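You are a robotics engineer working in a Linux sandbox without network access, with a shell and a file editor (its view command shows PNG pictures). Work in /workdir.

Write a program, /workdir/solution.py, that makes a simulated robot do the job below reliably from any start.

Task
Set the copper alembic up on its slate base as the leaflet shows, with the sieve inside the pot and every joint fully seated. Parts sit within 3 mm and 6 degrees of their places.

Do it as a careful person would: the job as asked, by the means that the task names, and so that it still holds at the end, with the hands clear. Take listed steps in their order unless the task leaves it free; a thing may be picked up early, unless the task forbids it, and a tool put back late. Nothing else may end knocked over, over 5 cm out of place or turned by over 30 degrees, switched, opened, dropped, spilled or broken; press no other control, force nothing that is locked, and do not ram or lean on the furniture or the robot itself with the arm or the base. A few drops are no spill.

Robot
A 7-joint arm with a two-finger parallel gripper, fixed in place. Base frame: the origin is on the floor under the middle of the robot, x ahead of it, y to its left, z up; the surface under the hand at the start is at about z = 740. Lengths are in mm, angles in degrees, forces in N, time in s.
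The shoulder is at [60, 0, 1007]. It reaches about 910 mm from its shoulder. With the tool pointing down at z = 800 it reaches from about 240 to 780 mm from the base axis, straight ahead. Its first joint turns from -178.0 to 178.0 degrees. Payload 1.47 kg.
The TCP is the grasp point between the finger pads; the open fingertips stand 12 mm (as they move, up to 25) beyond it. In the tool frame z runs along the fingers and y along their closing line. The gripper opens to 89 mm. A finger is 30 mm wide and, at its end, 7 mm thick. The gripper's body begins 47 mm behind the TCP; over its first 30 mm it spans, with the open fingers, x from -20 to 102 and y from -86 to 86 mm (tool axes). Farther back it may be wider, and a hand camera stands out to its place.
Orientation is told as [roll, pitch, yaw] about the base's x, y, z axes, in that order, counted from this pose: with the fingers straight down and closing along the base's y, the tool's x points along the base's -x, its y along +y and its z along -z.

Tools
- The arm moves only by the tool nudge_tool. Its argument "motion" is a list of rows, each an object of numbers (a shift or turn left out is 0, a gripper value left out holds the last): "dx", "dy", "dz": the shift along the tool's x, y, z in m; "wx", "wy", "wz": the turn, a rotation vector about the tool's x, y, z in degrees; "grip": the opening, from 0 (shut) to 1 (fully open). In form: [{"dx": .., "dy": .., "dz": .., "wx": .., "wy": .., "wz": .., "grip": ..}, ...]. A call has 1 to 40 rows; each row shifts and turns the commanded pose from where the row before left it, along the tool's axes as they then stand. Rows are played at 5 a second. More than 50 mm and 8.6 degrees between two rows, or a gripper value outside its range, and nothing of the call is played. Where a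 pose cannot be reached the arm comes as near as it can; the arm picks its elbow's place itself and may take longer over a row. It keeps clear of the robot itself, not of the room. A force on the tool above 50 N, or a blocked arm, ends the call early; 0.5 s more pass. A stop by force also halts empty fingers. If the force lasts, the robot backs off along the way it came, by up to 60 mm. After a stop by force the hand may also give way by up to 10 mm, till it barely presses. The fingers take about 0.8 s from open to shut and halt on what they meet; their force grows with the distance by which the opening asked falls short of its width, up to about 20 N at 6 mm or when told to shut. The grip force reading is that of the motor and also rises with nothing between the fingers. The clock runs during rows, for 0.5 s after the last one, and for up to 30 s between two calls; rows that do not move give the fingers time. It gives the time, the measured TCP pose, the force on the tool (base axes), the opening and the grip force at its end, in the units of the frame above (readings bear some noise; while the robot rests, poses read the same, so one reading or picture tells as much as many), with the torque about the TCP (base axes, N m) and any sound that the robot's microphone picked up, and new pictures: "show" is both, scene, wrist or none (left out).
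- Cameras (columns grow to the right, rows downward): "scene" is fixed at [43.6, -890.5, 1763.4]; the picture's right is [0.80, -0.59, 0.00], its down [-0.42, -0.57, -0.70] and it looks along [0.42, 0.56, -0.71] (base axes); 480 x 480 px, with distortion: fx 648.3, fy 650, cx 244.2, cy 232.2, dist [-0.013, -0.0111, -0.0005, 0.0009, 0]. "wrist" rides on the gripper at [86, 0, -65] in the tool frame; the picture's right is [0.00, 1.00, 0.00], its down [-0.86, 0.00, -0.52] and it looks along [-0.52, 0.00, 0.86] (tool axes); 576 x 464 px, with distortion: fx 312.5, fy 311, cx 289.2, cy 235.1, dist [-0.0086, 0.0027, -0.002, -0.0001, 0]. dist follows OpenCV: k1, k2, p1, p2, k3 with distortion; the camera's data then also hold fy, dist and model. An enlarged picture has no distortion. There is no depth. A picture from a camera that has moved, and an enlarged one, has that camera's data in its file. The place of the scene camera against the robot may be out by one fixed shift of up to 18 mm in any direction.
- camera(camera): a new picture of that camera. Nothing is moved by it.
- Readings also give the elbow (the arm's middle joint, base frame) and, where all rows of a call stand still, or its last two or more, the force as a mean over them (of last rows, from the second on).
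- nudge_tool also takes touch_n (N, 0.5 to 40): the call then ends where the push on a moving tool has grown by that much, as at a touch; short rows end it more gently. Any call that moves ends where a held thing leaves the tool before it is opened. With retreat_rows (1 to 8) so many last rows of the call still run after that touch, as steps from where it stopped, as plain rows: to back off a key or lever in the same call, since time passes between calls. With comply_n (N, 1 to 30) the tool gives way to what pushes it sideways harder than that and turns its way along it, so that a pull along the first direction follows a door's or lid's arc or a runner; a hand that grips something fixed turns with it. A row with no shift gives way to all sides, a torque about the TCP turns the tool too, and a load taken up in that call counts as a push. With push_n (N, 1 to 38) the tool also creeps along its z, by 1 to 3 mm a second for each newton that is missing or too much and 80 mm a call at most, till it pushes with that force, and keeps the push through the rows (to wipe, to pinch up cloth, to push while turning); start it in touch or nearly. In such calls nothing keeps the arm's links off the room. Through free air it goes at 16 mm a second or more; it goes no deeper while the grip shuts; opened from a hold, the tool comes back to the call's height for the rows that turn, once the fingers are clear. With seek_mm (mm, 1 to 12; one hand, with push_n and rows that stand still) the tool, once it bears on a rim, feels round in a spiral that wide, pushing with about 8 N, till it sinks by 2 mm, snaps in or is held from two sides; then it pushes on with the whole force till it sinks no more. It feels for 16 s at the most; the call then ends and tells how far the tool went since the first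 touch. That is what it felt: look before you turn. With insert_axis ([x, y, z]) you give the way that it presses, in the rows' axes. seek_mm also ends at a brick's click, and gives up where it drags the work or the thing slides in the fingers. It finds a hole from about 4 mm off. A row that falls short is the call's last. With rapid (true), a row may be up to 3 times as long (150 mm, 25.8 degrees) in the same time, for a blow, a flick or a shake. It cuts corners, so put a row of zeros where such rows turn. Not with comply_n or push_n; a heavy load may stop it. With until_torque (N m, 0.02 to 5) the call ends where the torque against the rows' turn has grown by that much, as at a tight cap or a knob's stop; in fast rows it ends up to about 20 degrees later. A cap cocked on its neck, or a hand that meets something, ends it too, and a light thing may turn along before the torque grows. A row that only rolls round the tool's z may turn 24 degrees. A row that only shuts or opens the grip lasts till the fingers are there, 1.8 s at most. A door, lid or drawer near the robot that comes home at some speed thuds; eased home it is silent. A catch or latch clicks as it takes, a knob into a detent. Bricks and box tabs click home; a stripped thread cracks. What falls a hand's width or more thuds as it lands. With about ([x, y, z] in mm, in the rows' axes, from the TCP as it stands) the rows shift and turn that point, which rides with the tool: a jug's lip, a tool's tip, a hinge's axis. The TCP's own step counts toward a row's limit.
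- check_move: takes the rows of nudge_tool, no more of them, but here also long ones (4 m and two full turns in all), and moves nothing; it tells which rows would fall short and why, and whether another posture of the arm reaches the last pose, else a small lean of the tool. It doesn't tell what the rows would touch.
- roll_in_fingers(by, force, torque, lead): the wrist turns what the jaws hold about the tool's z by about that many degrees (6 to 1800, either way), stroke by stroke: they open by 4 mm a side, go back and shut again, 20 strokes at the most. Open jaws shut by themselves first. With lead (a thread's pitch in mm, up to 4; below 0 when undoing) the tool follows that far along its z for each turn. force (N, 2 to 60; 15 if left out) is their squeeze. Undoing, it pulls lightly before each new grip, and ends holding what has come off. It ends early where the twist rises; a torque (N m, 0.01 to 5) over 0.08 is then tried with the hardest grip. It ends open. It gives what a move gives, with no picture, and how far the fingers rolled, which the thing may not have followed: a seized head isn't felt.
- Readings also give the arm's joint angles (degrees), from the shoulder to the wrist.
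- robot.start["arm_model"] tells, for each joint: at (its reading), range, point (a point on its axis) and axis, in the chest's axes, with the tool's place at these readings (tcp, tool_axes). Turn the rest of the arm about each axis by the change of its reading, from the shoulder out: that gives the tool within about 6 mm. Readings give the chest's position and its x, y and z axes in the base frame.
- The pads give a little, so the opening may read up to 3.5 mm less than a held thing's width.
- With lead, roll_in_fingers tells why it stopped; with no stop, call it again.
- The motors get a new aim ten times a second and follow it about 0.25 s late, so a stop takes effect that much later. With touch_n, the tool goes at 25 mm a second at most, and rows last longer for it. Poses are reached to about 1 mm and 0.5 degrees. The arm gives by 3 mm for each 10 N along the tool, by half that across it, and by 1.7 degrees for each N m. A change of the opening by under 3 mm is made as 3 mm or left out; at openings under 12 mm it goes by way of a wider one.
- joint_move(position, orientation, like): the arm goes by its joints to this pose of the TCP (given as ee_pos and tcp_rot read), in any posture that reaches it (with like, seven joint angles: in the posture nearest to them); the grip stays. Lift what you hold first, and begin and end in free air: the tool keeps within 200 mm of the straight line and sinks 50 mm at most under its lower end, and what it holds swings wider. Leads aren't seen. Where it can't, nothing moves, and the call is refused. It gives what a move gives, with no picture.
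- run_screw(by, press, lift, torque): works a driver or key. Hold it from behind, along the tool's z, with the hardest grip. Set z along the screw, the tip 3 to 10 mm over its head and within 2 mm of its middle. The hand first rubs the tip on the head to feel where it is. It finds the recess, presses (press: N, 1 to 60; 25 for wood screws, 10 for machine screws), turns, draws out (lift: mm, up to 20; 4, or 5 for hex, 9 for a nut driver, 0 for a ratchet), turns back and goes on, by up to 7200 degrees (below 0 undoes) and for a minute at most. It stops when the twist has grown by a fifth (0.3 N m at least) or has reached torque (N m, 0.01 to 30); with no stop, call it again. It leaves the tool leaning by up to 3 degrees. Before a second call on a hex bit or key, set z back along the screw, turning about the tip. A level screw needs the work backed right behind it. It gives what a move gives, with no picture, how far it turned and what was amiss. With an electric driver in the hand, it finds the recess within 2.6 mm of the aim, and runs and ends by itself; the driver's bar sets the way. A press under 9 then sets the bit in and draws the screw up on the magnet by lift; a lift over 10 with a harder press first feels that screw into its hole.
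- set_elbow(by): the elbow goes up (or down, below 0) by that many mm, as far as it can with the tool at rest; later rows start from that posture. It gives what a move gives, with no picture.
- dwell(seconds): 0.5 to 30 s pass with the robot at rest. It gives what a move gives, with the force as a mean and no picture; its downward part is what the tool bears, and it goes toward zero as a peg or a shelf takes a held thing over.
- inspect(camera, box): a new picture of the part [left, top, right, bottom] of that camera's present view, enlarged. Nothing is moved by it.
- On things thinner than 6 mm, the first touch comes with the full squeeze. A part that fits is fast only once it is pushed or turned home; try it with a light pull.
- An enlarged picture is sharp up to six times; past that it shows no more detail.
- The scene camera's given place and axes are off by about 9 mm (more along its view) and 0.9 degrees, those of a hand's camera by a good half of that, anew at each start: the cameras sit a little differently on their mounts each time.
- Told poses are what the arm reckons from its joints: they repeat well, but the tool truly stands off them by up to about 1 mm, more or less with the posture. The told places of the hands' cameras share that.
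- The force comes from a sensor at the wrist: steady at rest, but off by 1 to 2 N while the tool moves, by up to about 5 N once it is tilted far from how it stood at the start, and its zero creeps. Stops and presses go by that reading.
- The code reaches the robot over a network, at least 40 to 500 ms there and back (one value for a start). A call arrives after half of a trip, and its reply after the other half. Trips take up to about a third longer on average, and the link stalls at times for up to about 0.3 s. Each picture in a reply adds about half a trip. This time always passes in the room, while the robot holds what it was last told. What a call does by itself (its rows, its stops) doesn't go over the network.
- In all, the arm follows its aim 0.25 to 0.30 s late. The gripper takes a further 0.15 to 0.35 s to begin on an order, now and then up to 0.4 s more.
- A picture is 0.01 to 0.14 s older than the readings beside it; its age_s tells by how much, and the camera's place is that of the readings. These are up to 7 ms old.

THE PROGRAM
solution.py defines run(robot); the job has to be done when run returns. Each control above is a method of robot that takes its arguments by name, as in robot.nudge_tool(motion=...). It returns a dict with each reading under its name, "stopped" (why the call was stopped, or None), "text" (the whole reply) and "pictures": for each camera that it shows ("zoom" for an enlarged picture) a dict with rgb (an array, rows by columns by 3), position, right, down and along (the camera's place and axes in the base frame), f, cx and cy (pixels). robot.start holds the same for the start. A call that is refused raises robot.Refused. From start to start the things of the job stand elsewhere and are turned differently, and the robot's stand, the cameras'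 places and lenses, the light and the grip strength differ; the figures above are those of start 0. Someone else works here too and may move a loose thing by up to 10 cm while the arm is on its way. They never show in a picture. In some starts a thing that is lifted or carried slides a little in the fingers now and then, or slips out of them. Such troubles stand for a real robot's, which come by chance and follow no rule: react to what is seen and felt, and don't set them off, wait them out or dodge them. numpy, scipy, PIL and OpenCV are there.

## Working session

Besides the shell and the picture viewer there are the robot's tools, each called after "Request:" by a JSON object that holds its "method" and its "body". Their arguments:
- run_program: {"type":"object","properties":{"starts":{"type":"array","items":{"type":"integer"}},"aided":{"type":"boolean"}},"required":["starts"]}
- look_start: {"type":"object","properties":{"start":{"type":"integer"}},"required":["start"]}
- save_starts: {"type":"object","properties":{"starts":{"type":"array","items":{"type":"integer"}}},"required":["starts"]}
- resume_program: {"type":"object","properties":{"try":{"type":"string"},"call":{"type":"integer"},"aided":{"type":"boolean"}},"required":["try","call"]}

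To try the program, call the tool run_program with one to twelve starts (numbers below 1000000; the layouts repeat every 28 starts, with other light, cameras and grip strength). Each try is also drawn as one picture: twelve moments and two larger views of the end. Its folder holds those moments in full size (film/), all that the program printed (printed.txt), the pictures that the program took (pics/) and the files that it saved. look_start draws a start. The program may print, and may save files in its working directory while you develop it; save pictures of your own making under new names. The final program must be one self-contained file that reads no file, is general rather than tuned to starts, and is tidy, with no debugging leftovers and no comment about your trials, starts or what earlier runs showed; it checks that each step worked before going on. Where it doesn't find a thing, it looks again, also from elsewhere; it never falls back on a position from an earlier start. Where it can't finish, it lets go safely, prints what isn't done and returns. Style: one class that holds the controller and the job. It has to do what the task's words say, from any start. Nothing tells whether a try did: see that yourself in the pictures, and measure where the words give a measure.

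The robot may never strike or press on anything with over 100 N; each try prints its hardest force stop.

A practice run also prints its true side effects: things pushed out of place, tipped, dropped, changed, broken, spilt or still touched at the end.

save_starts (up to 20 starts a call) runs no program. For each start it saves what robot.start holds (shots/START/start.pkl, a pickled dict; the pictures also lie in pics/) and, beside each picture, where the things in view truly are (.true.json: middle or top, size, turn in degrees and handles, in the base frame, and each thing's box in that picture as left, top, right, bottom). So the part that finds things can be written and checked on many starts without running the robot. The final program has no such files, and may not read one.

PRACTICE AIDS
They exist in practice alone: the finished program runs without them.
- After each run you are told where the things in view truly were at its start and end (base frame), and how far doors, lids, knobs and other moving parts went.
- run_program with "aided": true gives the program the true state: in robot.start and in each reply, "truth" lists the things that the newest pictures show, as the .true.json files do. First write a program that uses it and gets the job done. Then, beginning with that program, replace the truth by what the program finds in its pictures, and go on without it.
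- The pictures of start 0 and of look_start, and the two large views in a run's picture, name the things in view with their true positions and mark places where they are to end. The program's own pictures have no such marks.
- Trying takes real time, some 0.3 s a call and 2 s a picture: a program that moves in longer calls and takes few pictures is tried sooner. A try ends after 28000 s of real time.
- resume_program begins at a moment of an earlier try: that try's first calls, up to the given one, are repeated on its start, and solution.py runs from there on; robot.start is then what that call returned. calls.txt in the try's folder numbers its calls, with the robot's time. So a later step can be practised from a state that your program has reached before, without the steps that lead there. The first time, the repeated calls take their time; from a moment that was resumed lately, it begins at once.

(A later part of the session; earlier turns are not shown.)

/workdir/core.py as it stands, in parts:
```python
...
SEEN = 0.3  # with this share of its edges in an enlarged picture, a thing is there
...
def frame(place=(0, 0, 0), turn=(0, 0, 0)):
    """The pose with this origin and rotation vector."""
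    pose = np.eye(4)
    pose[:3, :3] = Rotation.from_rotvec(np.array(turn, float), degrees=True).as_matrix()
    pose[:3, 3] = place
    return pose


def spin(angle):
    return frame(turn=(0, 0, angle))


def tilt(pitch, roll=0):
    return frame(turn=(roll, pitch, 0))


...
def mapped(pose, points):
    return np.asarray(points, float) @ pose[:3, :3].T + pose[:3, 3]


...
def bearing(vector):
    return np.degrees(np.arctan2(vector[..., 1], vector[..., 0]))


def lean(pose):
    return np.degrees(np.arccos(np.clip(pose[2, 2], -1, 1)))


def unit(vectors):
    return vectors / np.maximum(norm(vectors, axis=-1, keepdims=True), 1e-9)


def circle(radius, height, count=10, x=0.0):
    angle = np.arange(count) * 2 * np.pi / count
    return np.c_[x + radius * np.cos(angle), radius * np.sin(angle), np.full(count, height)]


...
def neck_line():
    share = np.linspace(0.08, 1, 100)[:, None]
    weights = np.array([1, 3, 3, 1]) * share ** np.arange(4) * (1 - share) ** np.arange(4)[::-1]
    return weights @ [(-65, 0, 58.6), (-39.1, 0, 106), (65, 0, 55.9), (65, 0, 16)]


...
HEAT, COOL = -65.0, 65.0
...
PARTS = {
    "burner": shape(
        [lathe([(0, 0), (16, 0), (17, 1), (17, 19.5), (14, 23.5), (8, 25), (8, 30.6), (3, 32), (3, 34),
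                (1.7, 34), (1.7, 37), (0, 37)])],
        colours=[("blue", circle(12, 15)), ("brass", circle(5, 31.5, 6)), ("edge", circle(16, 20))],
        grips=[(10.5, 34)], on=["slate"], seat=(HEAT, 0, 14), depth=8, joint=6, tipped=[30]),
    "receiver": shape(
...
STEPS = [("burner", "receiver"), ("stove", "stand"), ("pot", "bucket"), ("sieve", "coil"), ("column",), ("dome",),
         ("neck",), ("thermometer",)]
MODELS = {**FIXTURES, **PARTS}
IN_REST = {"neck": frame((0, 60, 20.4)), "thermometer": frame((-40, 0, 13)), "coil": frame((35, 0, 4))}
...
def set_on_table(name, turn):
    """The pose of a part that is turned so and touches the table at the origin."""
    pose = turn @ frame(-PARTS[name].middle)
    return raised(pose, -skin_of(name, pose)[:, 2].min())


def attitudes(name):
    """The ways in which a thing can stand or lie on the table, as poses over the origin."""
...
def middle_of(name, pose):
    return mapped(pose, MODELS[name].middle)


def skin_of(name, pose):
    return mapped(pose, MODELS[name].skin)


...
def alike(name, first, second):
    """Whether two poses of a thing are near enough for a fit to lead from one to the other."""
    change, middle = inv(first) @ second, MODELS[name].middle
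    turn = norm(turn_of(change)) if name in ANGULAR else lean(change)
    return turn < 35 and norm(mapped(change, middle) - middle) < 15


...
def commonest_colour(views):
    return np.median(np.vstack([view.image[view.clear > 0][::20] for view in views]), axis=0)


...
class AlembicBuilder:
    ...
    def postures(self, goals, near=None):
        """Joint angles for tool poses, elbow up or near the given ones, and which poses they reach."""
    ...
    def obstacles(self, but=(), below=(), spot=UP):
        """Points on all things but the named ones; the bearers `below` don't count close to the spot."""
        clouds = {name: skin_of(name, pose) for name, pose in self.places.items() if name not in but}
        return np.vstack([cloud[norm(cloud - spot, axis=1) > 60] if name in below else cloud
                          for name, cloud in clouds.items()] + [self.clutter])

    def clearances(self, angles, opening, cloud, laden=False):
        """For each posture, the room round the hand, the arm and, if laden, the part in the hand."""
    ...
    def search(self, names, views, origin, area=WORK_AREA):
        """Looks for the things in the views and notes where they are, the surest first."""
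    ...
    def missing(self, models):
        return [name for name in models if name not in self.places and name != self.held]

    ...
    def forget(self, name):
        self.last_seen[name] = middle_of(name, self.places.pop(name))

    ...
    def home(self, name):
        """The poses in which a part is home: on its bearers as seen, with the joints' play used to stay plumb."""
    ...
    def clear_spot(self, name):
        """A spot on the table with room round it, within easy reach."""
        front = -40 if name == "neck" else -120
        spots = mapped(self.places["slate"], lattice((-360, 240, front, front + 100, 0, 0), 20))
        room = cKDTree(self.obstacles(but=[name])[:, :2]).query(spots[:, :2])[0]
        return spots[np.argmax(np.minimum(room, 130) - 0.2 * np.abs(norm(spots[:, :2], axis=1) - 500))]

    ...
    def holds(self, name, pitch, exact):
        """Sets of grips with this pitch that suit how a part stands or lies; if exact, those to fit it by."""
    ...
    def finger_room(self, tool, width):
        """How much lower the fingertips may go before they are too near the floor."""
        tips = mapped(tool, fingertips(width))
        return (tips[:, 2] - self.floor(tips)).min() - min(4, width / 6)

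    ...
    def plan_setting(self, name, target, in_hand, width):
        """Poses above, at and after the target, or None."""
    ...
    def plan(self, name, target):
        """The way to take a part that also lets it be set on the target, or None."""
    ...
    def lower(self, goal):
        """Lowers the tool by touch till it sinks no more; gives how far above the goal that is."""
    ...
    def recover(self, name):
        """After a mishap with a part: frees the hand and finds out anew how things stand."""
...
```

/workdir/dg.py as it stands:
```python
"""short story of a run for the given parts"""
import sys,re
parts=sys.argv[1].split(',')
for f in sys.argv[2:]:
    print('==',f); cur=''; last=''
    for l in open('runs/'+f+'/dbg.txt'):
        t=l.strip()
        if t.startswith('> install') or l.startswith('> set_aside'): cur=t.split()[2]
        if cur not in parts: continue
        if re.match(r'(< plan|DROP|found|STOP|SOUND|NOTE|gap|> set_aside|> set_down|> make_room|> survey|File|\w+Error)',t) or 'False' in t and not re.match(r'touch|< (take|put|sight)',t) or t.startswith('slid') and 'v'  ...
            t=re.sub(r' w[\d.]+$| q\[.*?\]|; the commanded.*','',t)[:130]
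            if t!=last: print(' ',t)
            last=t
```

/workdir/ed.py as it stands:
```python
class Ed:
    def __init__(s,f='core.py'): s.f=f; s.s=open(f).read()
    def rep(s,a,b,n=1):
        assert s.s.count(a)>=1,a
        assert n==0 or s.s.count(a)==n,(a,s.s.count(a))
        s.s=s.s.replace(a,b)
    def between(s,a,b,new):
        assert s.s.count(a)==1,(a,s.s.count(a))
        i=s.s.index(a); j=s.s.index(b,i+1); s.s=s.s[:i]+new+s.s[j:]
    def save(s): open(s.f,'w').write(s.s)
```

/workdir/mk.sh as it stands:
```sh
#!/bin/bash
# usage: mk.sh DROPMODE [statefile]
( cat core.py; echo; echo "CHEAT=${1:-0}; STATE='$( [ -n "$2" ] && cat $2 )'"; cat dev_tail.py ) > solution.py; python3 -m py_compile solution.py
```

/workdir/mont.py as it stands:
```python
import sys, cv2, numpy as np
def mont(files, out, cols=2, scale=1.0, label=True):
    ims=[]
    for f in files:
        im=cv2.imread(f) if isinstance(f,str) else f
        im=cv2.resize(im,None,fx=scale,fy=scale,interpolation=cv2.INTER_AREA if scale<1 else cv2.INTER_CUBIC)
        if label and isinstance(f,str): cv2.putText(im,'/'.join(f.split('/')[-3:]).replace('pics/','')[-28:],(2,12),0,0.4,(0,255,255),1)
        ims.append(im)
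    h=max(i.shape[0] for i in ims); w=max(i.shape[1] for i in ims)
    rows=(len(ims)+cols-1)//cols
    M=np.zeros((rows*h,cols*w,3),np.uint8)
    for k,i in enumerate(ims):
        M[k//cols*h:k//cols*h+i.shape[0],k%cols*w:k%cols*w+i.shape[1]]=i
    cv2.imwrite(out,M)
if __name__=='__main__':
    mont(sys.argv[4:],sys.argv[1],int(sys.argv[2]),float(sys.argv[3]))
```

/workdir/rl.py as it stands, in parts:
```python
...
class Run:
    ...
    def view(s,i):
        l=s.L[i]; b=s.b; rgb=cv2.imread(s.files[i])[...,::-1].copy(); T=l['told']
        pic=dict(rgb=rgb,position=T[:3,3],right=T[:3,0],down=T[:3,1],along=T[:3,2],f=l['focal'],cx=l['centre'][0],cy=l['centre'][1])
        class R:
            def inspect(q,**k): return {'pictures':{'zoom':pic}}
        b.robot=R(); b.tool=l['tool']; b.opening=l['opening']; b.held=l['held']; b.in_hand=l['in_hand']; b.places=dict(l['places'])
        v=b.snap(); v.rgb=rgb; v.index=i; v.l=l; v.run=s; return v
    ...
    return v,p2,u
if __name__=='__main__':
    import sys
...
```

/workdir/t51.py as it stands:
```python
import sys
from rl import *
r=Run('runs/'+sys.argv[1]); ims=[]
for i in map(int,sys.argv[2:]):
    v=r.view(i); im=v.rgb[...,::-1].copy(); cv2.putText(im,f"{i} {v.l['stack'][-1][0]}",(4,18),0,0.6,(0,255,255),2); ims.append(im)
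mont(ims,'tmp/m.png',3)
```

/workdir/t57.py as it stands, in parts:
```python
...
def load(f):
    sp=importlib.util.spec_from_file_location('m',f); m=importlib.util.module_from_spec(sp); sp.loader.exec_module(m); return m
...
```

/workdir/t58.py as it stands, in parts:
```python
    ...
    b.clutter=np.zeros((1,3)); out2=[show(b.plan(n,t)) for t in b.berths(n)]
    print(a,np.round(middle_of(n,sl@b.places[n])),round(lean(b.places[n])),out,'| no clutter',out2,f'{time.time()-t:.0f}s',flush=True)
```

```bash
cd /workdir && awk '/> put neck call 714/{f=1} f' runs/028_start91/dbg.txt | grep -vE "refused|swing|hemmed|joint_move|short|slid|insert" | cut -c1-170 | sed -n 1,24p; echo; python3 dg.py neck 028_start88 | head -40; python3 - <<'EOF'
from core import *
for n,m in PARTS.items():
    s=np.vstack([b.corner for b in m.lathes]); P=np.r_[s,s*(-1,1)]
    H=cv2.approxPolyDP(cv2.convexHull(np.float32(P)),0.6,True)[:,0]; out=[]
    for a,b in zip(H,np.roll(H,-1,0)):
        d=b-a; nrm=unit(np.array([d[1],-d[0]]))
        if nrm[0]>=0: out.append((round(np.degrees(np.arccos(-nrm[1]))),round(float(norm(d)))))
    print(n,[round(lean(p)) for p in attitudes(n)],out)
EOF
```

```text
    > put neck call 714 t 1568
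          gap -5.4 drift [-0.5, -0.3] call 724
          gap -6.0 drift [-0.3, 0.7] call 734
          gap -4.6 drift [0.0, -0.4] call 743
           fit neck [183] u0.01 d [-0.4, 0.7, 0.0] [0.0, -0.0, -0.4] err [84.1, 31.3, 6.5] tilt 90.0/109
        < sharpen neck False w88.5
      < let_go neck False w88.5
    < put neck False w88.5
    > recover neck call 749 t 1640
   NOTE moved neck call 750 [94.0, 528.0, 798.0] -> [-554.0, 268.0, 9.0] tilt 97
      > check_towers  call 752 t 1647
           home dome [184, 185] u0.50 d [-0.2, 0.2, 0.0] err [-0.2, 0.5, 0.3] tilt 0.0/0
           home coil [186, 187] u0.52 d [0.4, 0.5, 0.0] err [0.2, -0.0, 0.0] tilt 0.0/0
      < check_towers  None w88.5
      > look_again  call 769 t 1696
        > survey  call 783 t 1726
        < survey  None w88.5
      < look_again  None w88.5
  < set_aside neck True w88.5
< install neck None w88.5
> install neck call 830 t 1804
  > look_again  call 830 t 1804
    > settle_doubt  call 843 t 1851
      doubt neck -> m0.00 c0.70 lean9 err [995.9, 157.7, 770.2] tilt 9.2/97

== 028_start88
  < plan neck w10 lean0 set0 r56 c9
  DROP neck side 47 z 936 view 165
  found neck e2 lean98/97 at [608.4, -99.5, 749.1]
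  < plan neck None
  > set_aside neck call 694 t 1599
  < plan neck None
  < plan neck w17 lean4 set102 r21 c25
  gap -5.7 drift [-0.2, 0.5] call 720
  < insert  False
  gap -4.5 drift [-0.4, 0.9] call 728
  < sharpen neck False
  < let_go neck False
  found neck e1 lean97/97 at [429.3, 201.2, 749.1]
  < plan neck None
  > set_aside neck call 773 t 1797
  < plan neck None
  < plan neck w10 lean1 set97 r32 c3
  gap -3.8 drift [-0.1, 0.0] call 795
  < plan neck None
  > set_aside neck call 804 t 1858
  < plan neck w10 lean48 set61 r8 c182
  NOTE refused joint_move 827 it found no way there; nothing moved now [134.9, -22.7, -173.8, 122.1, 175.4, 29.7, -57.5] like [-39.4
  < swing  False
  gap 3.5 drift [0.2, -4.2] call 837
  < sharpen neck False
  < is_home neck False
  < let_go neck False
  found neck e1 lean6/6 at [561.3, -342.6, 810.3]
  < plan neck w10 lean8 set12 r59 c18
  gap 0.0 drift [0.1, 0.1] call 922
burner [0, 90] [(180, 3), (0, 32), (45, 1), (90, 18), (131, 23)]
receiver [0, 180, 90, 104] [(180, 22), (0, 28), (45, 1), (90, 23), (104, 16)]
stove [0, 90, 180] [(180, 59), (0, 59), (90, 52)]
stand [0, 90, 180] [(180, 55), (0, 55), (90, 66)]
pot [0, 180, 116] [(99, 11), (116, 35), (180, 48), (0, 43), (44, 16), (52, 9), (74, 8)]
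bucket [0, 180, 90] [(180, 59), (0, 38), (30, 12), (90, 66)]
sieve [0, 115] [(180, 12), (0, 41), (90, 2), (116, 33)]
coil [90] [(55, 2), (74, 25), (91, 86), (180, 18), (0, 5)]
column [0, 90, 180] [(180, 48), (0, 41), (70, 11), (90, 36)]
dome [0, 180, 122, 64] [(105, 5), (122, 36), (180, 18), (0, 41), (65, 21), (86, 4)]
neck [0, 93, 90] [(180, 14), (0, 10), (71, 11), (90, 48), (93, 27)]
thermometer [0, 57, 90, 180] [(180, 31), (0, 3), (57, 29), (90, 9), (135, 1)]
```

```bash
cd /workdir && export OMP_NUM_THREADS=1 && cat > t65.py <<'EOF'
"""neck on the rest's edge: can it be put there, and taken home from there"""
import sys,time
from rl import *
ORDER=list(itertools.chain(*STEPS))
def show(p): return 'None' if not p else f'l{180-lean(p.poses[1]):.0f}s{180-lean(p.tag.tool):.0f}/r{p.room:.0f}/c{p.cost:.0f}'
def ledge(side,over,ch=17):
    p=set_on_table('neck',spin(90-90*side)@tilt(0,96*side)@tilt(-ch))
    y=mapped(p,neck_line())[:,1]
    return frame((5,-25-over-y.min(),30))@p, y.argmin(), y.min()
if __name__=='__main__':
  for ch in (10,17,22):
    p,i,m=ledge(1,8,ch); L=mapped(p,neck_line()); S=skin_of('neck',p)
    print(ch,'apex',i,round(m,1),'bounds',np.round(S.min(0)),np.round(S.max(0)),'tube mean y',L[:,1].mean().round(1),'ends',np.round(mapped(p,[(-65,0,62),(65,0,10)]),0).tolist())
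  for d in sys.argv[1:]:
    r=Run('runs/'+d); b=r.b; b.held=None; n='neck'
    first=[l for l in r.L if l['stack'] and l['stack'][0][0] in('install','take')][0]['places']
    b.places=dict(first); b.done=[]
    for m in ORDER[:ORDER.index(n)]: b.places[m]=b.home(m).poses[0]; b.done.append(m)
    sl=first['slate']; out=[]; t=time.time()
    for side in (1,-1):
        seat=b.places['rest']@ledge(side,8)[0]; b.places[n]=seat
        out.append(f'side{side} home '+show(b.plan(n,b.home(n))))
        T=Record(poses=[seat,seat],on=[],below=['rest'],depth=10,joint=10,exact=False)
        for yaw in (0,180):
            b.places[n]=frame(b.clear_spot(n))@spin(bearing(sl[:3,0])+yaw)@set_on_table(n,tilt(0,96*side)@tilt(-17)); out.append(show(b.plan(n,T)))
    print(d[4:],np.round(sl[:2,3]),round(bearing(sl[:3,0])),' '.join(out),f'{time.time()-t:.0f}s',flush=True)
EOF
(python3 t65.py 028_start{84..89} > tmp/a.txt &  python3 t65.py 028_start{90..95} > tmp/b.txt; wait); cat tmp/a.txt; tail -6 tmp/b.txt
```

```text
10 apex 32 -31.1 bounds [-73. -38.  30.] [83. 30. 51.] tube mean y -19.7 ends [[-62.0, -10.0, 39.0], [75.0, 19.0, 42.0]]
17 apex 39 -29.4 bounds [-76. -38.  30.] [85. 19. 49.] tube mean y -22.4 ends [[-63.0, -3.0, 39.0], [77.0, 8.0, 40.0]]
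22 apex 46 -29.0 bounds [-77. -38.  30.] [86. 23. 49.] tube mean y -23.4 ends [[-63.0, 2.0, 39.0], [77.0, 2.0, 39.0]]
start84 [ 610. -189.] -90 side1 home None l0s96/r32/c2 l0s96/r32/c6 side-1 home l50s48/r20/c73 l0s96/r32/c6 l0s96/r32/c3 7s
start85 [530. 332.] -45 side1 home None l0s96/r32/c2 l0s96/r32/c6 side-1 home l32s64/r15/c63 l0s96/r32/c6 l0s96/r32/c2 7s
start86 [424. 368.] -45 side1 home None l0s96/r32/c2 l0s96/r32/c5 side-1 home l46s50/r21/c65 l0s96/r32/c5 l0s96/r32/c2 8s
start87 [424. 368.] -45 side1 home None l0s96/r32/c2 l0s96/r32/c6 side-1 home l46s50/r21/c67 l0s96/r32/c6 l0s96/r32/c2 8s
start88 [510. -89.] -90 side1 home None l0s96/r32/c3 l0s96/r32/c6 side-1 home l49s68/r22/c77 l0s96/r32/c6 l0s96/r32/c2 9s
start89 [530. 333.] -45 side1 home None l0s96/r32/c2 l0s96/r32/c6 side-1 home l32s64/r15/c64 l0s96/r32/c6 l0s96/r32/c2 7s
start90 [495. 297.] -45 side1 home None l0s96/r32/c2 l0s96/r32/c6 side-1 home l32s64/r15/c66 l0s96/r32/c6 l0s96/r32/c2 7s
start91 [388. 403.] -45 side1 home None l0s96/r32/c2 l0s96/r32/c4 side-1 home l55s49/r22/c65 l0s96/r32/c4 l0s96/r32/c2 8s
start92 [424. 367.] -45 side1 home None l0s96/r32/c2 l0s96/r32/c4 side-1 home l46s50/r21/c65 l0s96/r32/c4 l0s96/r32/c2 8s
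start93 [353. 368.] -45 side1 home None l0s96/r32/c2 l0s96/r32/c4 side-1 home l55s49/r22/c64 l0s96/r32/c4 l0s96/r32/c2 9s
start94 [495. 367.] -45 side1 home None l0s96/r32/c2 l0s96/r32/c4 side-1 home l32s64/r15/c59 l0s96/r32/c4 l0s96/r32/c2 7s
start95 [495. 227.] -45 side1 home None l0s96/r32/c3 l0s96/r32/c6 side-1 home l50s64/r20/c76 l0s96/r32/c6 l0s96/r32/c3 8s
```

```bash
cd /workdir && export OMP_NUM_THREADS=1 && cat > t66.py <<'EOF'
import sys
from t65 import *
for d in sys.argv[1:]:
    r=Run('runs/'+d); b=r.b; b.held=None; n='neck'
    first=[l for l in r.L if l['stack'] and l['stack'][0][0] in('install','take')][0]['places']
    b.places=dict(first); b.done=[]
    for m in ORDER[:ORDER.index(n)]: b.places[m]=b.home(m).poses[0]; b.done.append(m)
    home=b.home(n).poses[0]
    for over in (8,12):
      seat=b.places['rest']@ledge(1,over,22)[0]; b.places[n]=seat; cloud=b.obstacles([n]); print(d,over)
      for pitch in (0,24):
        rows=[]
        for g in b.holds(n,pitch,True)[0]:
            G=seat@g.tool
            if abs(g.tool[0,3])>25 or g.tool[2,2]>-0.5: continue
            a,ok=b.postures([G]); h,okh=b.postures([home@g.tool],a[0])
            rows.append(f'l{180-lean(G):.0f}s{180-lean(g.tool):.0f}f{b.finger_room(G,10):.0f}{"T" if ok[0] else "-"}{"H" if okh[0] else "-"}r{b.clearances(a,24,cloud)[0]:.0f}')
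        print('  ',pitch,*rows)
EOF
python3 t66.py 028_start84 028_start91
```

```text
028_start84 8
   0 l45s51f0T-r12 l60s37f-4T-r6 l60s37f-4T-r6 l45s51f0T-r12 l45s53f1T-r19 l60s39f3--r14 l60s39f3--r14 l45s53f1T-r19 l45s54f1T-r19 l60s42f4T-r14 l60s42f4--r14 l45s54f1T-r19
   24 l49s51f1T-r19 l62s38f0T-r11 l63s48f4--r8 l51s59f1T-r21 l49s48f1T-r19 l63s35f4T-r10 l63s53f4--r9 l50s47f1T-r19 l63s33f4T-r9 l63s58f4--r9 l38s59f0T-r16
028_start84 12
   0 l45s51f2T-r20 l60s37f4T-r14 l60s37f4T-r14 l45s51f2T-r20 l45s53f1T-r19 l60s39f4--r14 l60s39f4--r14 l45s53f1T-r19 l45s54f6T-r20 l60s42f10T-r14 l60s42f10--r14 l45s54f6T-r20
   24 l49s51f1T-r21 l62s38f4T-r11 l63s48f10--r8 l51s59f6T-r23 l49s48f6T-r21 l63s35f10T-r10 l63s53f10--r9 l50s47f6T-r21 l63s33f10T-r9 l63s58f10--r9 l38s59f2T-r13
028_start91 8
   0 l45s51f0T-r12 l60s37f-4T-r3 l60s37f-4T-r3 l45s51f0T-r12 l45s53f1T-r19 l60s39f3T-r1 l60s39f3T-r1 l45s53f1T-r19 l45s54f1T-r19 l60s42f4THr12 l60s42f4T-r12 l45s54f1T-r19
   24 l49s51f1T-r19 l62s38f0T-r5 l63s48f4-Hr7 l51s59f1--r21 l49s48f1T-r18 l63s35f4THr-3 l63s53f4--r9 l50s47f1T-r19 l63s33f4THr-2 l63s58f4--r9 l38s59f0T-r16
028_start91 12
   0 l45s51f2T-r17 l60s37f4T-r-5 l60s37f4THr-5 l45s51f2T-r17 l45s53f1T-r19 l60s39f4T-r1 l60s39f4T-r1 l45s53f1T-r19 l45s54f6T-r20 l60s42f10THr11 l60s42f10T-r11 l45s54f6T-r20
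   24 l49s51f1T-r17 l62s38f4T-r0 l63s48f10-Hr7 l51s59f6--r22 l49s48f6T-r15 l63s35f10THr-5 l63s53f10--r9 l50s47f6T-r17 l63s33f10THr-4 l63s58f10--r9 l38s59f2T-r13
```

```bash
cd /workdir && export OMP_NUM_THREADS=1 && cat > t67.py <<'EOF'
"""neck hung in the rest by one spigot, swung round"""
import sys,time
from t65 import *
for d in sys.argv[1:]:
    r=Run('runs/'+d); b=r.b; b.held=None; n='neck'
    first=[l for l in r.L if l['stack'] and l['stack'][0][0] in('install','take')][0]['places']
    b.places=dict(first); b.done=[]
    for m in ORDER[:ORDER.index(n)]: b.places[m]=b.home(m).poses[0]; b.done.append(m)
    sl=first['slate']; out=[]; t=time.time()
    b.places[n]=frame(b.clear_spot(n))@spin(bearing(sl[:3,0]))@set_on_table(n,tilt(0,96)@tilt(-17))
    flat=b.places[n]
    for a in (-70,-90,-110,-130,130,160):
        seat=b.places['rest']@IN_REST[n]@frame((HEAT,0,0),(0,0,a))@frame((-HEAT,0,0))
        T=Record(poses=[seat,seat],on=[],below=[],depth=20,joint=30,exact=True); b.places[n]=flat
        best=None
        for pitch in (0,):
            for g in b.holds(n,pitch,True)[0]:
                if lean(flat@g.tool)>160 and abs(g.tool[0,3])<30:
                    p=b.plan_setting(n,T,inv(g.tool),10)
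                    if p and (best is None or p.cost<best.cost): best=p
        b.places[n]=seat
        out.append(f'{a}:'+(f'r{best.room:.0f}c{best.cost:.0f}' if best else '-')+('+' if b.plan(n,b.home(n)) else '!'))
    print(d[4:],np.round(sl[:2,3]),round(bearing(sl[:3,0])),' '.join(out),f'{time.time()-t:.0f}s',flush=True)
EOF
(python3 t67.py 028_start{84..89} > tmp/a.txt &  python3 t67.py 028_start{90..95} > tmp/b.txt; wait); cat tmp/a.txt tmp/b.txt
```

```text
start84 [ 610. -189.] -90 -70:-+ -90:-+ -110:-+ -130:r10c36+ 130:-+ 160:-+ 10s
start85 [530. 332.] -45 -70:-+ -90:-+ -110:-+ -130:r12c31+ 130:-+ 160:-+ 10s
start86 [424. 368.] -45 -70:-+ -90:-+ -110:r12c30+ -130:r12c30+ 130:-+ 160:-+ 10s
start87 [424. 368.] -45 -70:-+ -90:-+ -110:r12c31+ -130:r12c30+ 130:-+ 160:-+ 11s
start88 [510. -89.] -90 -70:-+ -90:-+ -110:r12c31+ -130:r12c30+ 130:-+ 160:-+ 11s
start89 [530. 333.] -45 -70:-+ -90:-+ -110:-+ -130:r12c31+ 130:-+ 160:-+ 10s
start90 [495. 297.] -45 -70:-+ -90:-+ -110:-+ -130:r12c31+ 130:-+ 160:-+ 10s
start91 [388. 403.] -45 -70:-+ -90:-+ -110:r12c30+ -130:r12c29+ 130:-+ 160:-+ 10s
start92 [424. 367.] -45 -70:-+ -90:-+ -110:r12c30+ -130:r12c29+ 130:-+ 160:-+ 10s
start93 [353. 368.] -45 -70:-+ -90:r9c39+ -110:r12c30+ -130:r12c29+ 130:-+ 160:-+ 11s
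start94 [495. 367.] -45 -70:-+ -90:-+ -110:r6c52+ -130:r12c30+ 130:-+ 160:-+ 9s
start95 [495. 227.] -45 -70:-+ -90:-+ -110:-+ -130:r12c31+ 130:-+ 160:-+ 11s
```

```bash
cd /workdir && export OMP_NUM_THREADS=1 && cp core.py tmp/core_v9.py && cat mkstate.py && cat > e9.py <<'EOF'
from ed import Ed
e=Ed()
e.between('''        if name in ("neck", "thermometer") and "rest" in self.places:''','''        else:
            poses = [pose for pose in attitudes(name) if lean(pose) < 140]''','''        if name == "thermometer" and "rest" in self.places:
            yield Record(poses=[self.places["rest"] @ IN_REST[name] @ roll for roll in rolls], on=["rest"],
                         below=["rest"], depth=20, joint=10, exact=False)
        if name == "neck":  # in the rest, or hung in it by one end and swung round; else flat, its front side up
            for swing, joint in ((0, 30), (-130, 10)) if "rest" in self.places else ():
                seat = self.places["rest"] @ IN_REST[name] @ frame((HEAT, 0, 0), (0, 0, swing)) @ frame((-HEAT, 0, 0))
                yield Record(poses=[seat], on=[], below=[], depth=20, joint=joint, exact=True)
            ways = [[set_on_table(name, roll @ tilt(0, -90)) for roll in rolls]]
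''')
e.rep('''                if not moved:
                    self.recover(name)''','''                if not moved or name == "neck":  # the neck sinks into another pose when it is let go
                    self.recover(name)''')
e.rep('''    def lower(self, goal):
        """Lowers the tool by touch till it sinks no more; gives how far above the goal that is."""''','''    def lower(self, goal, beyond):
        """Lowers the tool by touch till it sinks no more or is so far beyond the goal; gives how far above it is."""''')
e.rep('goal[2, 3] - 6 - self.aim[2, 3]), pace=1.2','goal[2, 3] - beyond - self.aim[2, 3]), pace=1.2')
e.rep('if -5 < self.lower(goal) < target.joint / 2','if -5 < self.lower(goal, 6 if target.on else 3) < target.joint / 2')
# attitudes from the simplified hull
e.between('''    hull, slants = ConvexHull(''','''    return [set_on_table(name, tilt(slant)) for slant in slants]''','''    hull = cv2.approxPolyDP(cv2.convexHull(np.float32(np.r_[section, section * (-1, 1)])), 0.6, True)[:, 0]
    slants = [0] + [bearing(side) for side in np.roll(hull, -1, 0) - hull
                    if bearing(side) > 50 and norm(side) > (8 if name == "thermometer" else 15)]
''')
e.rep('from scipy.spatial import ConvexHull, cKDTree','from scipy.spatial import cKDTree')
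# poses that led nowhere count for less
e.rep('self.places, self.last_seen = {}, {}','self.places, self.last_seen, self.given_up = {}, {}, collections.defaultdict(list)')
e.rep('''    def forget(self, name):
        self.last_seen[name] = middle_of(name, self.places.pop(name))
''','''    def forget(self, name):
        self.given_up[name].append(self.places[name])
        self.last_seen[name] = middle_of(name, self.places.pop(name))
''')
e.rep('''        """Takes a close look at the spot of a trial and judges everything that might lie there by it."""''','''        """Judges everything that might lie at the spot of a trial by a close look; poses given up count for less."""''')
e.rep('''            trial.merit, trial.doubtful = trial.colour ** 0.5 * support * (support > SEEN), False
''','''            trust = 0.85 ** sum(alike(trial.name, trial.pose, pose) for pose in self.given_up[trial.name])
            trial.merit, trial.doubtful = trust * trial.colour ** 0.5 * support * (support > SEEN), False
''')
e.save()
EOF
PYTHONPATH=. python3 e9.py && python3 -c "
from core import *
for n in PARTS: print(n,[round(float(lean(p)),2) for p in attitudes(n)])
"; sed -n '/def berths/,/def holds/p' core.py
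```

```text
"""mkstate.py run:call ... -> tmp/state.txt ; state from the first picture at or after the call"""
import sys,base64,zlib
from rl import *
out=[]
for a in sys.argv[1:]:
    d,call=a.split(':'); call=int(call); r=Run('runs/'+d); b=r.b; D=pickle.load(open(r.d+'/log.pkl','rb'))
    l=[l for l in r.L if l['call']>=call][0]
    if 'clutter' in D: b.table_colour,b.clutter=D['table_colour'],D['clutter']
    else:
        V=r.survey(); b.table_colour=commonest_colour(V[:4]); b.places=[q for q in r.L if q['stack'] and q['stack'][0][0] in('install','set_aside')][0]['places']; b.find_clutter(V)
    start={k:v for k,v in D['start'].items() if k not in('pictures','truth')}; w=dict(D['start']['pictures']['wrist']); w['rgb']=w['rgb']*0; start['pictures']={'wrist':w}
    line=[x for x in open(r.d+'/calls.txt') if x.split()[0]==str(call)][0]
    out.append(dict(call=call,time=float(line.split()[1]),start=start,skew=D['skew'],places=l['places'],done=l['done'],table=b.table,table_colour=b.table_colour,clutter=b.clutter)); print(a,line.strip(),l['done'][-1:],l['held'],[n for n in MODELS if n not in l['places']])
open('tmp/state.txt','w').write(base64.b64encode(zlib.compress(pickle.dumps(out))).decode())
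burner [0.0, 90.0, 131.16]
receiver [0.0, 180.0, 90.0, 104.04]
stove [0.0, 180.0, 90.0]
stand [0.0, 180.0, 90.0]
pot [0.0, 115.76, 180.0]
bucket [0.0, 180.0, 89.91]
sieve [0.0, 115.8]
coil [90.0]
column [0.0, 180.0, 90.0]
dome [0.0, 122.45, 180.0, 65.15]
neck [0.0, 90.0, 93.18]
thermometer [0.0, 179.89, 57.14, 90.0]
    def berths(self, name):
        """The ways in which a part can wait where it is easy to take, the best first; the last is as it lies."""
        part = PARTS[name]
        rolls, compass = [spin(yaw) for yaw in range(0, 360, 15)], [spin(yaw) for yaw in range(0, 360, 90)]
        if name == "thermometer" and "rest" in self.places:
            yield Record(poses=[self.places["rest"] @ IN_REST[name] @ roll for roll in rolls], on=["rest"],
                         below=["rest"], depth=20, joint=10, exact=False)
        if name == "neck":  # in the rest, or hung in it by one end and swung round; else flat, its front side up
            for swing, joint in ((0, 30), (-130, 10)) if "rest" in self.places else ():
                seat = self.places["rest"] @ IN_REST[name] @ frame((HEAT, 0, 0), (0, 0, swing)) @ frame((-HEAT, 0, 0))
                yield Record(poses=[seat], on=[], below=[], depth=20, joint=joint, exact=True)
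            ways = [[set_on_table(name, roll @ tilt(0, -90)) for roll in rolls]]
        else:
            poses = [pose for pose in attitudes(name) if lean(pose) < 140]
            poses[1:1] = [set_on_table(name, tilt(slant)) for slant in getattr(part, "tipped", ())]
            ways = [[turn @ pose @ roll for turn in compass[:1 if lean(pose) < 1 or name == "coil" else 4]
                     for roll in rolls] for pose in poses]
        present = self.places[name] if name in self.places else self.tool @ self.in_hand
        ways.append([set_on_table(name, roll @ frame(turn=turn_of(present))) for roll in rolls])
        spot = frame(self.clear_spot(name)) @ spin(bearing(-self.places["slate"][:3, 1]))
        for poses in ways:
            yield Record(poses=[spot @ pose for pose in poses], on=[], below=[], depth=10, joint=10, exact=False)

    def holds(self, name, pitch, exact):
```

```bash
cd /workdir && export OMP_NUM_THREADS=1 && python3 - <<'EOF'
from ed import Ed
e=Ed()
e.rep('slants = [0] + [bearing(side) for side','slants = [0] + [round(bearing(side)) for side')
e.save()
EOF
python3 t53.py 028_start90:burner | cut -c1-200; grep -l "found burner.*/[0-9][0-9]" runs/02*/dbg.txt; python3 - <<'EOF'
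from ed import Ed
e=Ed('/workdir/core.py')
e.rep('''        grips=[(10.5, 34)], on=["slate"]''','''        fallen=[("blue", np.r_[circle(9, 8), circle(9, 16)]), ("edge", np.r_[circle(17, 1), circle(17, 19)])],
        grips=[(10.5, 34)], on=["slate"]''')
e.save()
EOF
echo with fallen; python3 t53.py 028_start90:burner $(grep -l "found burner.*/[0-9][0-9]" runs/02[0-7]*/dbg.txt | sed 's/runs.//; s/.dbg.txt/:burner/') | cut -c1-200
```

```text
028_start90:burner 31 tilt 131 ['#5 c0.37 u0.41 e1', '#36 c0.26 u0.23 e5', '#45 c0.26 u0.40 e6'] | top c0.42/u0.16/d226/l90 c0.40/u0.17/d222/l90 c0.40/u0.07/d231/l131 c0.40/u0.24/d4/l90 c0.38/u0.18/d2
028_start90:burner 62 tilt 131 [] | top c0.41/u0.24/d223/l90 c0.40/u0.11/d231/l90 c0.40/u0.18/d228/l131 c0.38/u0.08/d216/l90 c0.38/u0.08/d221/l131
runs/028_start90/dbg.txt
with fallen
028_start90:burner 31 tilt 131 ['#2 c0.56 u0.41 e1', '#7 c0.53 u0.26 e7', '#9 c0.52 u0.25 e7', '#10 c0.52 u0.36 e9'] | top c0.56/u0.24/d4/l90 c0.56/u0.24/d12/l90 c0.56/u0.41/d1/l131 c0.54/u0.20/d11/l9
028_start90:burner 62 tilt 131 ['#3 c0.52 u0.52 e1', '#7 c0.50 u0.32 e7', '#11 c0.50 u0.44 e6'] | top c0.55/u0.22/d16/l90 c0.53/u0.22/d4/l90 c0.52/u0.23/d13/l90 c0.52/u0.52/d3/l131 c0.51/u0.21/d10/l90
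```

```bash
cd /workdir && export OMP_NUM_THREADS=1 && cat > t68.py <<'EOF'
"""replays the first search"""
import sys,time
from rl import *
for d in sys.argv[1:]:
    r=Run('runs/'+d); V=[r.view(i) for i,l in enumerate(r.L[:26]) if l['stack'] and l['stack'][-1][0]=='survey']; b=r.b; b.held=None
    b.table_colour=commonest_colour(V[:4]); b.places={'slate':r.end['slate']}; T={}
    for v in V: T.update(v.l['truth'])
    doubts=[]
    def sd(best,trials,c): doubts.append(f'{best.name}:{best.merit:.2f}/l{lean(best.pose):.0f}'); best.doubtful=False
    b.settle_doubt=sd; t=time.time()
    b.search(['rest','leaflet'],V[:4],b.places['slate']); b.search(b.missing(MODELS),V,b.places['slate'])
    bad=[]
    for n in PARTS:
        if n not in b.places: bad.append(n+' missing')
        elif n in T:
            e=norm(mapped(b.places[n],(0,0,PARTS[n].height/2))-T[n]['centre'])
            if e>4.5 or abs(lean(b.places[n])-T[n]['tilt'])>10: bad.append(f'{n} e{e:.0f} l{lean(b.places[n]):.0f}')
    print(d[4:],'doubts',doubts,'bad',bad,f'{time.time()-t:.0f}s',flush=True)
EOF
(python3 t68.py 028_start{84..95} > tmp/a.txt &  python3 t68.py 027_start{28..39} > tmp/b.txt; wait); cat tmp/a.txt tmp/b.txt
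```

```text
start84 doubts [] bad [] 42s
start85 doubts [] bad [] 38s
start86 doubts [] bad [] 34s
start87 doubts [] bad [] 39s
start88 doubts [] bad [] 36s
start89 doubts ['sieve:0.23/l0'] bad [] 43s
start90 doubts ['coil:0.24/l90'] bad [] 45s
start91 doubts [] bad [] 31s
start92 doubts [] bad [] 35s
start93 doubts [] bad [] 36s
start94 doubts ['coil:0.24/l91', 'sieve:0.22/l0'] bad [] 44s
start95 doubts [] bad [] 29s
start28 doubts [] bad [] 39s
start29 doubts [] bad [] 43s
start30 doubts [] bad [] 36s
start31 doubts [] bad [] 32s
start32 doubts [] bad [] 41s
start33 doubts ['sieve:0.24/l0'] bad [] 50s
start34 doubts [] bad [] 45s
start35 doubts [] bad [] 32s
start36 doubts [] bad [] 46s
start37 doubts [] bad [] 39s
start38 doubts [] bad [] 44s
start39 doubts [] bad [] 24s
```

```bash
cd /workdir && export OMP_NUM_THREADS=1 && python3 mkstate.py 028_start91:695 && ./mk.sh 0 tmp/state.txt
```

```text
028_start91:695 695 1515.1 s inspect ['dome'] None ['neck']
```

Request:
{"method": "resume_program", "body": {"try": "028_start91", "call": 695, "aided": true}}

```text
start 91: the program ran to its end; ended at 2587 s after 482 calls; force stops 0; side effects: al neck on the floor; picture: runs/029_start91/film.png
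truly, at the start (base frame, mm): spirit burner middle [54.0, 527.0, 758.0], turned -30.0 degrees; glass receiver middle [391.0, 232.0, 760.0], turned 111.0 degrees; black stove middle [142.0, 484.0, 766.0], turned 138.0 degrees; brass stand middle [453.0, 512.0, 773.0], turned 15.0 degrees; copper pot middle [199.0, 712.0, 774.0], turned -13.0 degrees; plant sieve middle [254.0, 378.0, 756.0], turned -52.0 degrees; copper column middle [103.0, 594.0, 763.0], turned 99.0 degrees; onion dome middle [240.0, 580.0, 769.0], turned 67.0 degrees; cooling bucket middle [698.0, 419.0, 776.0], turned -64.0 degrees; cooling coil middle [588.0, 199.0, 800.0], turned -45.0 degrees; swan neck middle [605.0, 265.0, 803.0], turned -45.0 degrees; dial thermometer middle [412.0, 154.0, 757.0], turned 4.0 degrees; blue capped bottle middle [-38.0, 632.0, 777.0], turned -45.0 degrees; pink capped bottle middle [7.0, 677.0, 777.0], turned -45.0 degrees; orange capped bottle middle [-83.0, 677.0, 777.0], turned -45.0 degrees; black capped bottle middle [-37.0, 722.0, 777.0], turned -45.0 degrees
truly, at the end (base frame, mm): spirit burner middle [343.0, 450.0, 772.0], turned -60.0 degrees; glass receiver middle [434.0, 357.0, 774.0], turned 126.0 degrees; black stove middle [343.0, 449.0, 780.0], turned 108.0 degrees; brass stand middle [435.0, 357.0, 787.0], turned 15.0 degrees; copper pot middle [343.0, 449.0, 833.0], turned -27.0 degrees; copper column middle [343.0, 450.0, 880.0], turned 66.0 degrees; onion dome middle [343.0, 450.0, 922.0], turned 52.0 degrees; cooling bucket middle [435.0, 357.0, 849.0], turned -49.0 degrees; cooling coil middle [435.0, 357.0, 853.0], turned -14.0 degrees; dial thermometer middle [412.0, 154.0, 757.0], turned 4.0 degrees; slate alembic base middle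 [389.0, 403.0, 751.0], turned -45.0 degrees; alembic leaflet middle [533.0, 693.0, 873.0], turned -44.0 degrees
Not set up: neck, thermometer
```

```bash
cd /workdir && grep -vE "hemmed|short" runs/029_start91/dbg.txt | cut -c1-200 | sed -n 1,70p
```

```text
> install neck call 695 t 1514
  > look_again  call 695 t 1514
    > survey  call 695 t 1514
   joint_move 706 like [25.7, -11.0, -0.7, 119.1, 8.7, 47.0, -19.6] got [26.5, -11.0, -1.6, 119.1, 8.9, 46.9, -19.7]
   joint_move 716 like [66.1, -26.0, 1.5, 152.8, -5.8, 27.5, 12.1] got [64.2, -26.0, 3.5, 152.8, -4.0, 27.7, 11.0]
   joint_move 723 like [94.4, 15.1, 0.6, 108.8, 4.1, 30.3, -8.2] got [90.2, 15.0, 5.1, 109.0, 1.7, 30.0, -6.3]
   joint_move 736 like [44.8, 10.5, -0.4, 115.0, -3.9, 28.6, 7.4] got [46.2, 10.5, -1.8, 115.0, -3.2, 28.6, 6.8]
    < survey  None w88.9
  < look_again  None w88.9
< install neck None w88.9
> install neck call 741 t 1587
  > look_again  call 741 t 1587
    > survey  call 741 t 1587
   joint_move 743 like [86.6, 1.7, -0.1, 105.6, -4.0, 46.9, 8.6] got [65.3, 1.6, 21.5, 105.9, -4.8, 46.7, 9.1]
   joint_move 753 like [15.5, -13.4, -0.3, 121.7, 2.8, 45.8, -6.4] got [17.2, -13.3, -1.9, 121.6, 2.4, 45.8, -6.0]
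   joint_move 760 like [32.5, -37.3, 5.3, 158.3, -19.5, 39.5, 50.2] got [32.3, -37.3, 5.5, 158.2, -19.3, 39.5, 50.1]
   joint_move 776 like [68.8, 9.0, -0.7, 116.9, -7.3, 28.6, 13.8] got [66.6, 9.0, 1.6, 117.0, -7.9, 28.4, 14.2]
   joint_move 788 like [18.0, 13.4, 0.2, 111.1, 1.5, 29.5, -3.0] got [18.6, 13.4, -0.4, 111.1, 2.0, 29.5, -3.4]
    < survey  None w88.9
  < look_again  None w88.9
< install neck None w88.9
> install neck call 790 t 1692
  > look_again  call 790 t 1692
    > survey  call 790 t 1692
   joint_move 792 like [72.8, 27.5, 3.4, 67.4, 22.5, 74.5, -68.5] got [70.8, 27.8, 6.3, 67.0, 21.2, 74.6, -67.9]
   joint_move 802 like [11.7, -5.0, -0.7, 110.7, 22.7, 58.6, -58.2] got [11.8, -5.0, -0.8, 110.8, 23.0, 58.6, -58.6]
   joint_move 809 like [34.3, -38.0, -1.4, 160.8, 4.2, 31.4, -10.1] got [34.0, -37.9, -1.0, 160.8, 4.0, 31.5, -9.8]
   joint_move 833 like [23.2, 21.5, 3.4, 94.4, 27.7, 59.5, -87.0] got [23.3, 21.6, 3.3, 94.3, 27.7, 59.5, -87.1]
    < survey  None w88.9
  < look_again  None w88.9
< install neck None w88.9
> install neck call 838 t 1798
  > look_again  call 838 t 1798
    > survey  call 838 t 1798
   joint_move 858 like [76.1, -15.2, 2.9, 139.2, -30.3, 46.1, 78.4] got [75.8, -15.2, 3.2, 139.2, -30.4, 46.0, 78.3]
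   joint_move 865 like [94.4, 15.1, 0.6, 108.8, 4.1, 30.3, -8.2] got [92.2, 15.1, 2.9, 108.8, 2.8, 30.2, -7.3]
    < survey  None w88.9
  < look_again  None w88.9
< install neck None w88.9
> install neck call 882 t 1890
  > look_again  call 882 t 1890
    > survey  call 882 t 1890
   joint_move 893 like [33.2, 13.6, -1.8, 84.8, -25.8, 83.1, 94.9] got [33.6, 13.4, -2.2, 85.0, -25.8, 83.0, 95.0]
   joint_move 901 like [13.5, 9.6, 0.6, 105.6, 14.2, 86.8, -149.5] got [17.6, 9.9, -3.9, 105.3, 14.8, 87.4, -150.1]
   joint_move 908 like [75.3, -27.5, -4.4, 152.5, 18.8, 33.4, -42.8] got [74.3, -27.5, -3.4, 152.5, 19.5, 33.3, -43.5]
   joint_move 923 like [46.4, 19.1, 1.4, 95.1, 11.5, 58.3, -57.9] got [45.0, 19.1, 3.0, 95.0, 10.9, 58.3, -57.6]
    < survey  None w88.9
  < look_again  None w88.9
< install neck None w88.9
> install neck call 931 t 2001
  > look_again  call 931 t 2001
    > survey  call 931 t 2001
   joint_move 933 like [82.7, 12.6, 0.8, 91.7, 9.0, 51.0, -20.8] got [79.9, 12.6, 3.9, 91.9, 8.3, 50.7, -20.0]
   joint_move 943 like [22.0, -12.0, 0.1, 120.4, -1.3, 45.6, 2.8] got [21.6, -12.0, 0.4, 120.4, -0.8, 45.7, 2.3]
   joint_move 953 like [44.1, -17.6, -2.9, 139.7, 30.0, 56.3, -95.3] got [43.6, -17.6, -2.4, 139.8, 30.1, 56.4, -95.4]
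   joint_move 957 like [80.1, -18.8, 0.0, 147.2, -0.2, 25.6, 0.3] got [78.0, -18.8, 2.2, 147.1, 0.9, 25.8, -0.2]
   joint_move 964 like [87.7, 37.9, -3.2, 73.3, -12.6, 45.9, 32.5] got [86.8, 38.0, -1.8, 73.0, -13.8, 46.3, 33.1]
   joint_move 971 like [38.1, 35.9, 4.1, 70.7, 23.8, 78.6, -104.4] got [36.5, 36.0, 6.5, 70.7, 22.5, 78.3, -103.7]
   joint_move 975 like [48.4, 13.1, -2.5, 108.4, -26.7, 43.0, 63.2] got [48.5, 13.0, -2.8, 108.6, -26.4, 42.7, 63.0]
    < survey  None w88.9
  < look_again  None w88.9
< install neck None w88.9
> install neck call 980 t 2122
  > look_again  call 980 t 2122
    > survey  call 980 t 2122
   joint_move 982 like [76.5, 48.6, 4.6, 33.3, 19.1, 85.2, -60.3] got [75.8, 49.6, 6.5, 31.7, 17.7, 86.0, -59.8]
   joint_move 992 like [27.6, 12.9, 0.2, 85.5, 2.8, 68.9, -12.9] got [27.2, 12.8, 0.6, 85.7, 2.9, 68.7, -13.0]
   joint_move 1000 like [52.4, -22.3, 4.1, 145.7, -28.6, 45.3, 74.7] got [50.1, -22.5, 6.1, 145.9, -27.4, 44.7, 73.9]
   joint_move 1008 like [72.4, 48.0, 2.5, 47.3, 13.0, 106.1, -144.4] got [72.3, 48.6, 2.6, 46.3, 13.0, 106.7, -144.2]
   joint_move 1018 like [76.9, 26.9, -2.1, 91.2, -9.5, 37.1, 21.6] got [76.1, 27.0, -1.1, 90.9, -10.0, 37.6, 21.9]
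```

```bash
cd /workdir && export OMP_NUM_THREADS=1 && python3 - <<'EOF'
import pickle
L=pickle.load(open('runs/029_start91/log.pkl','rb'))['log']
print([(i,l['call'],l['truth']['neck']['centre'],l['truth']['neck']['tilt']) for i,l in enumerate(L) if 'neck' in l['truth']][:5],len(L))
L=pickle.load(open('runs/028_start91/log.pkl','rb'))['log']
print([(i,l['call'],l['truth']['neck']['centre'],l['truth']['neck']['tilt']) for i,l in enumerate(L) if 'neck' in l['truth'] and 650<l['call']<700])
EOF
grep -n "neck" runs/029_start91/dbg.txt | grep -v install | head; sed -n '690,697p' runs/028_start91/calls.txt; sed -n '690,697p' runs/029_start91/calls.txt; ls runs/029_start91; python3 t51.py 029_start91 0 1 2 6 7 8
```

```text
[(0, 698, [-386.0, 13.0, 9.0], 97), (1, 701, [-386.0, 13.0, 9.0], 97), (2, 704, [-386.0, 13.0, 9.0], 97), (3, 708, [-386.0, 13.0, 9.0], 97), (4, 711, [-386.0, 13.0, 9.0], 97)] 140
[(161, 657, [87.0, 507.0, 779.0], 109), (162, 665, [193.0, 547.0, 749.0], 97), (163, 669, [193.0, 547.0, 749.0], 97), (164, 673, [193.0, 547.0, 749.0], 97), (165, 677, [193.0, 547.0, 749.0], 97), (166, 680, [193.0, 547.0, 749.0], 97), (167, 683, [193.0, 547.0, 749.0], 97), (168, 686, [193.0, 547.0, 749.0], 97), (169, 689, [193.0, 547.0, 749.0], 97), (170, 692, [193.0, 547.0, 749.0], 97), (171, 695, [193.0, 547.0, 749.0], 97), (172, 698, [193.0, 547.0, 749.0], 97)]
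116:        doubt neck -> m0.00 c0.53 lean157 err [921.9, 745.5, 791.8] tilt 156.7/97
690 1502.9 s nudge_tool
691 1504.5 s nudge_tool
692 1504.8 s inspect
693 1513.2 s nudge_tool
694 1514.8 s nudge_tool
695 1515.1 s inspect
696 1521.5 s nudge_tool
697 1523.0 s nudge_tool
690 1501.5 s nudge_tool
691 1503.1 s nudge_tool
692 1503.3 s inspect
693 1511.8 s nudge_tool
694 1513.4 s nudge_tool
695 1513.7 s inspect
696 1518.0 s nudge_tool
697 1519.6 s nudge_tool
calls.txt
dbg.txt
film
film.png
log.pkl
pics
printed.txt
solution.py
```

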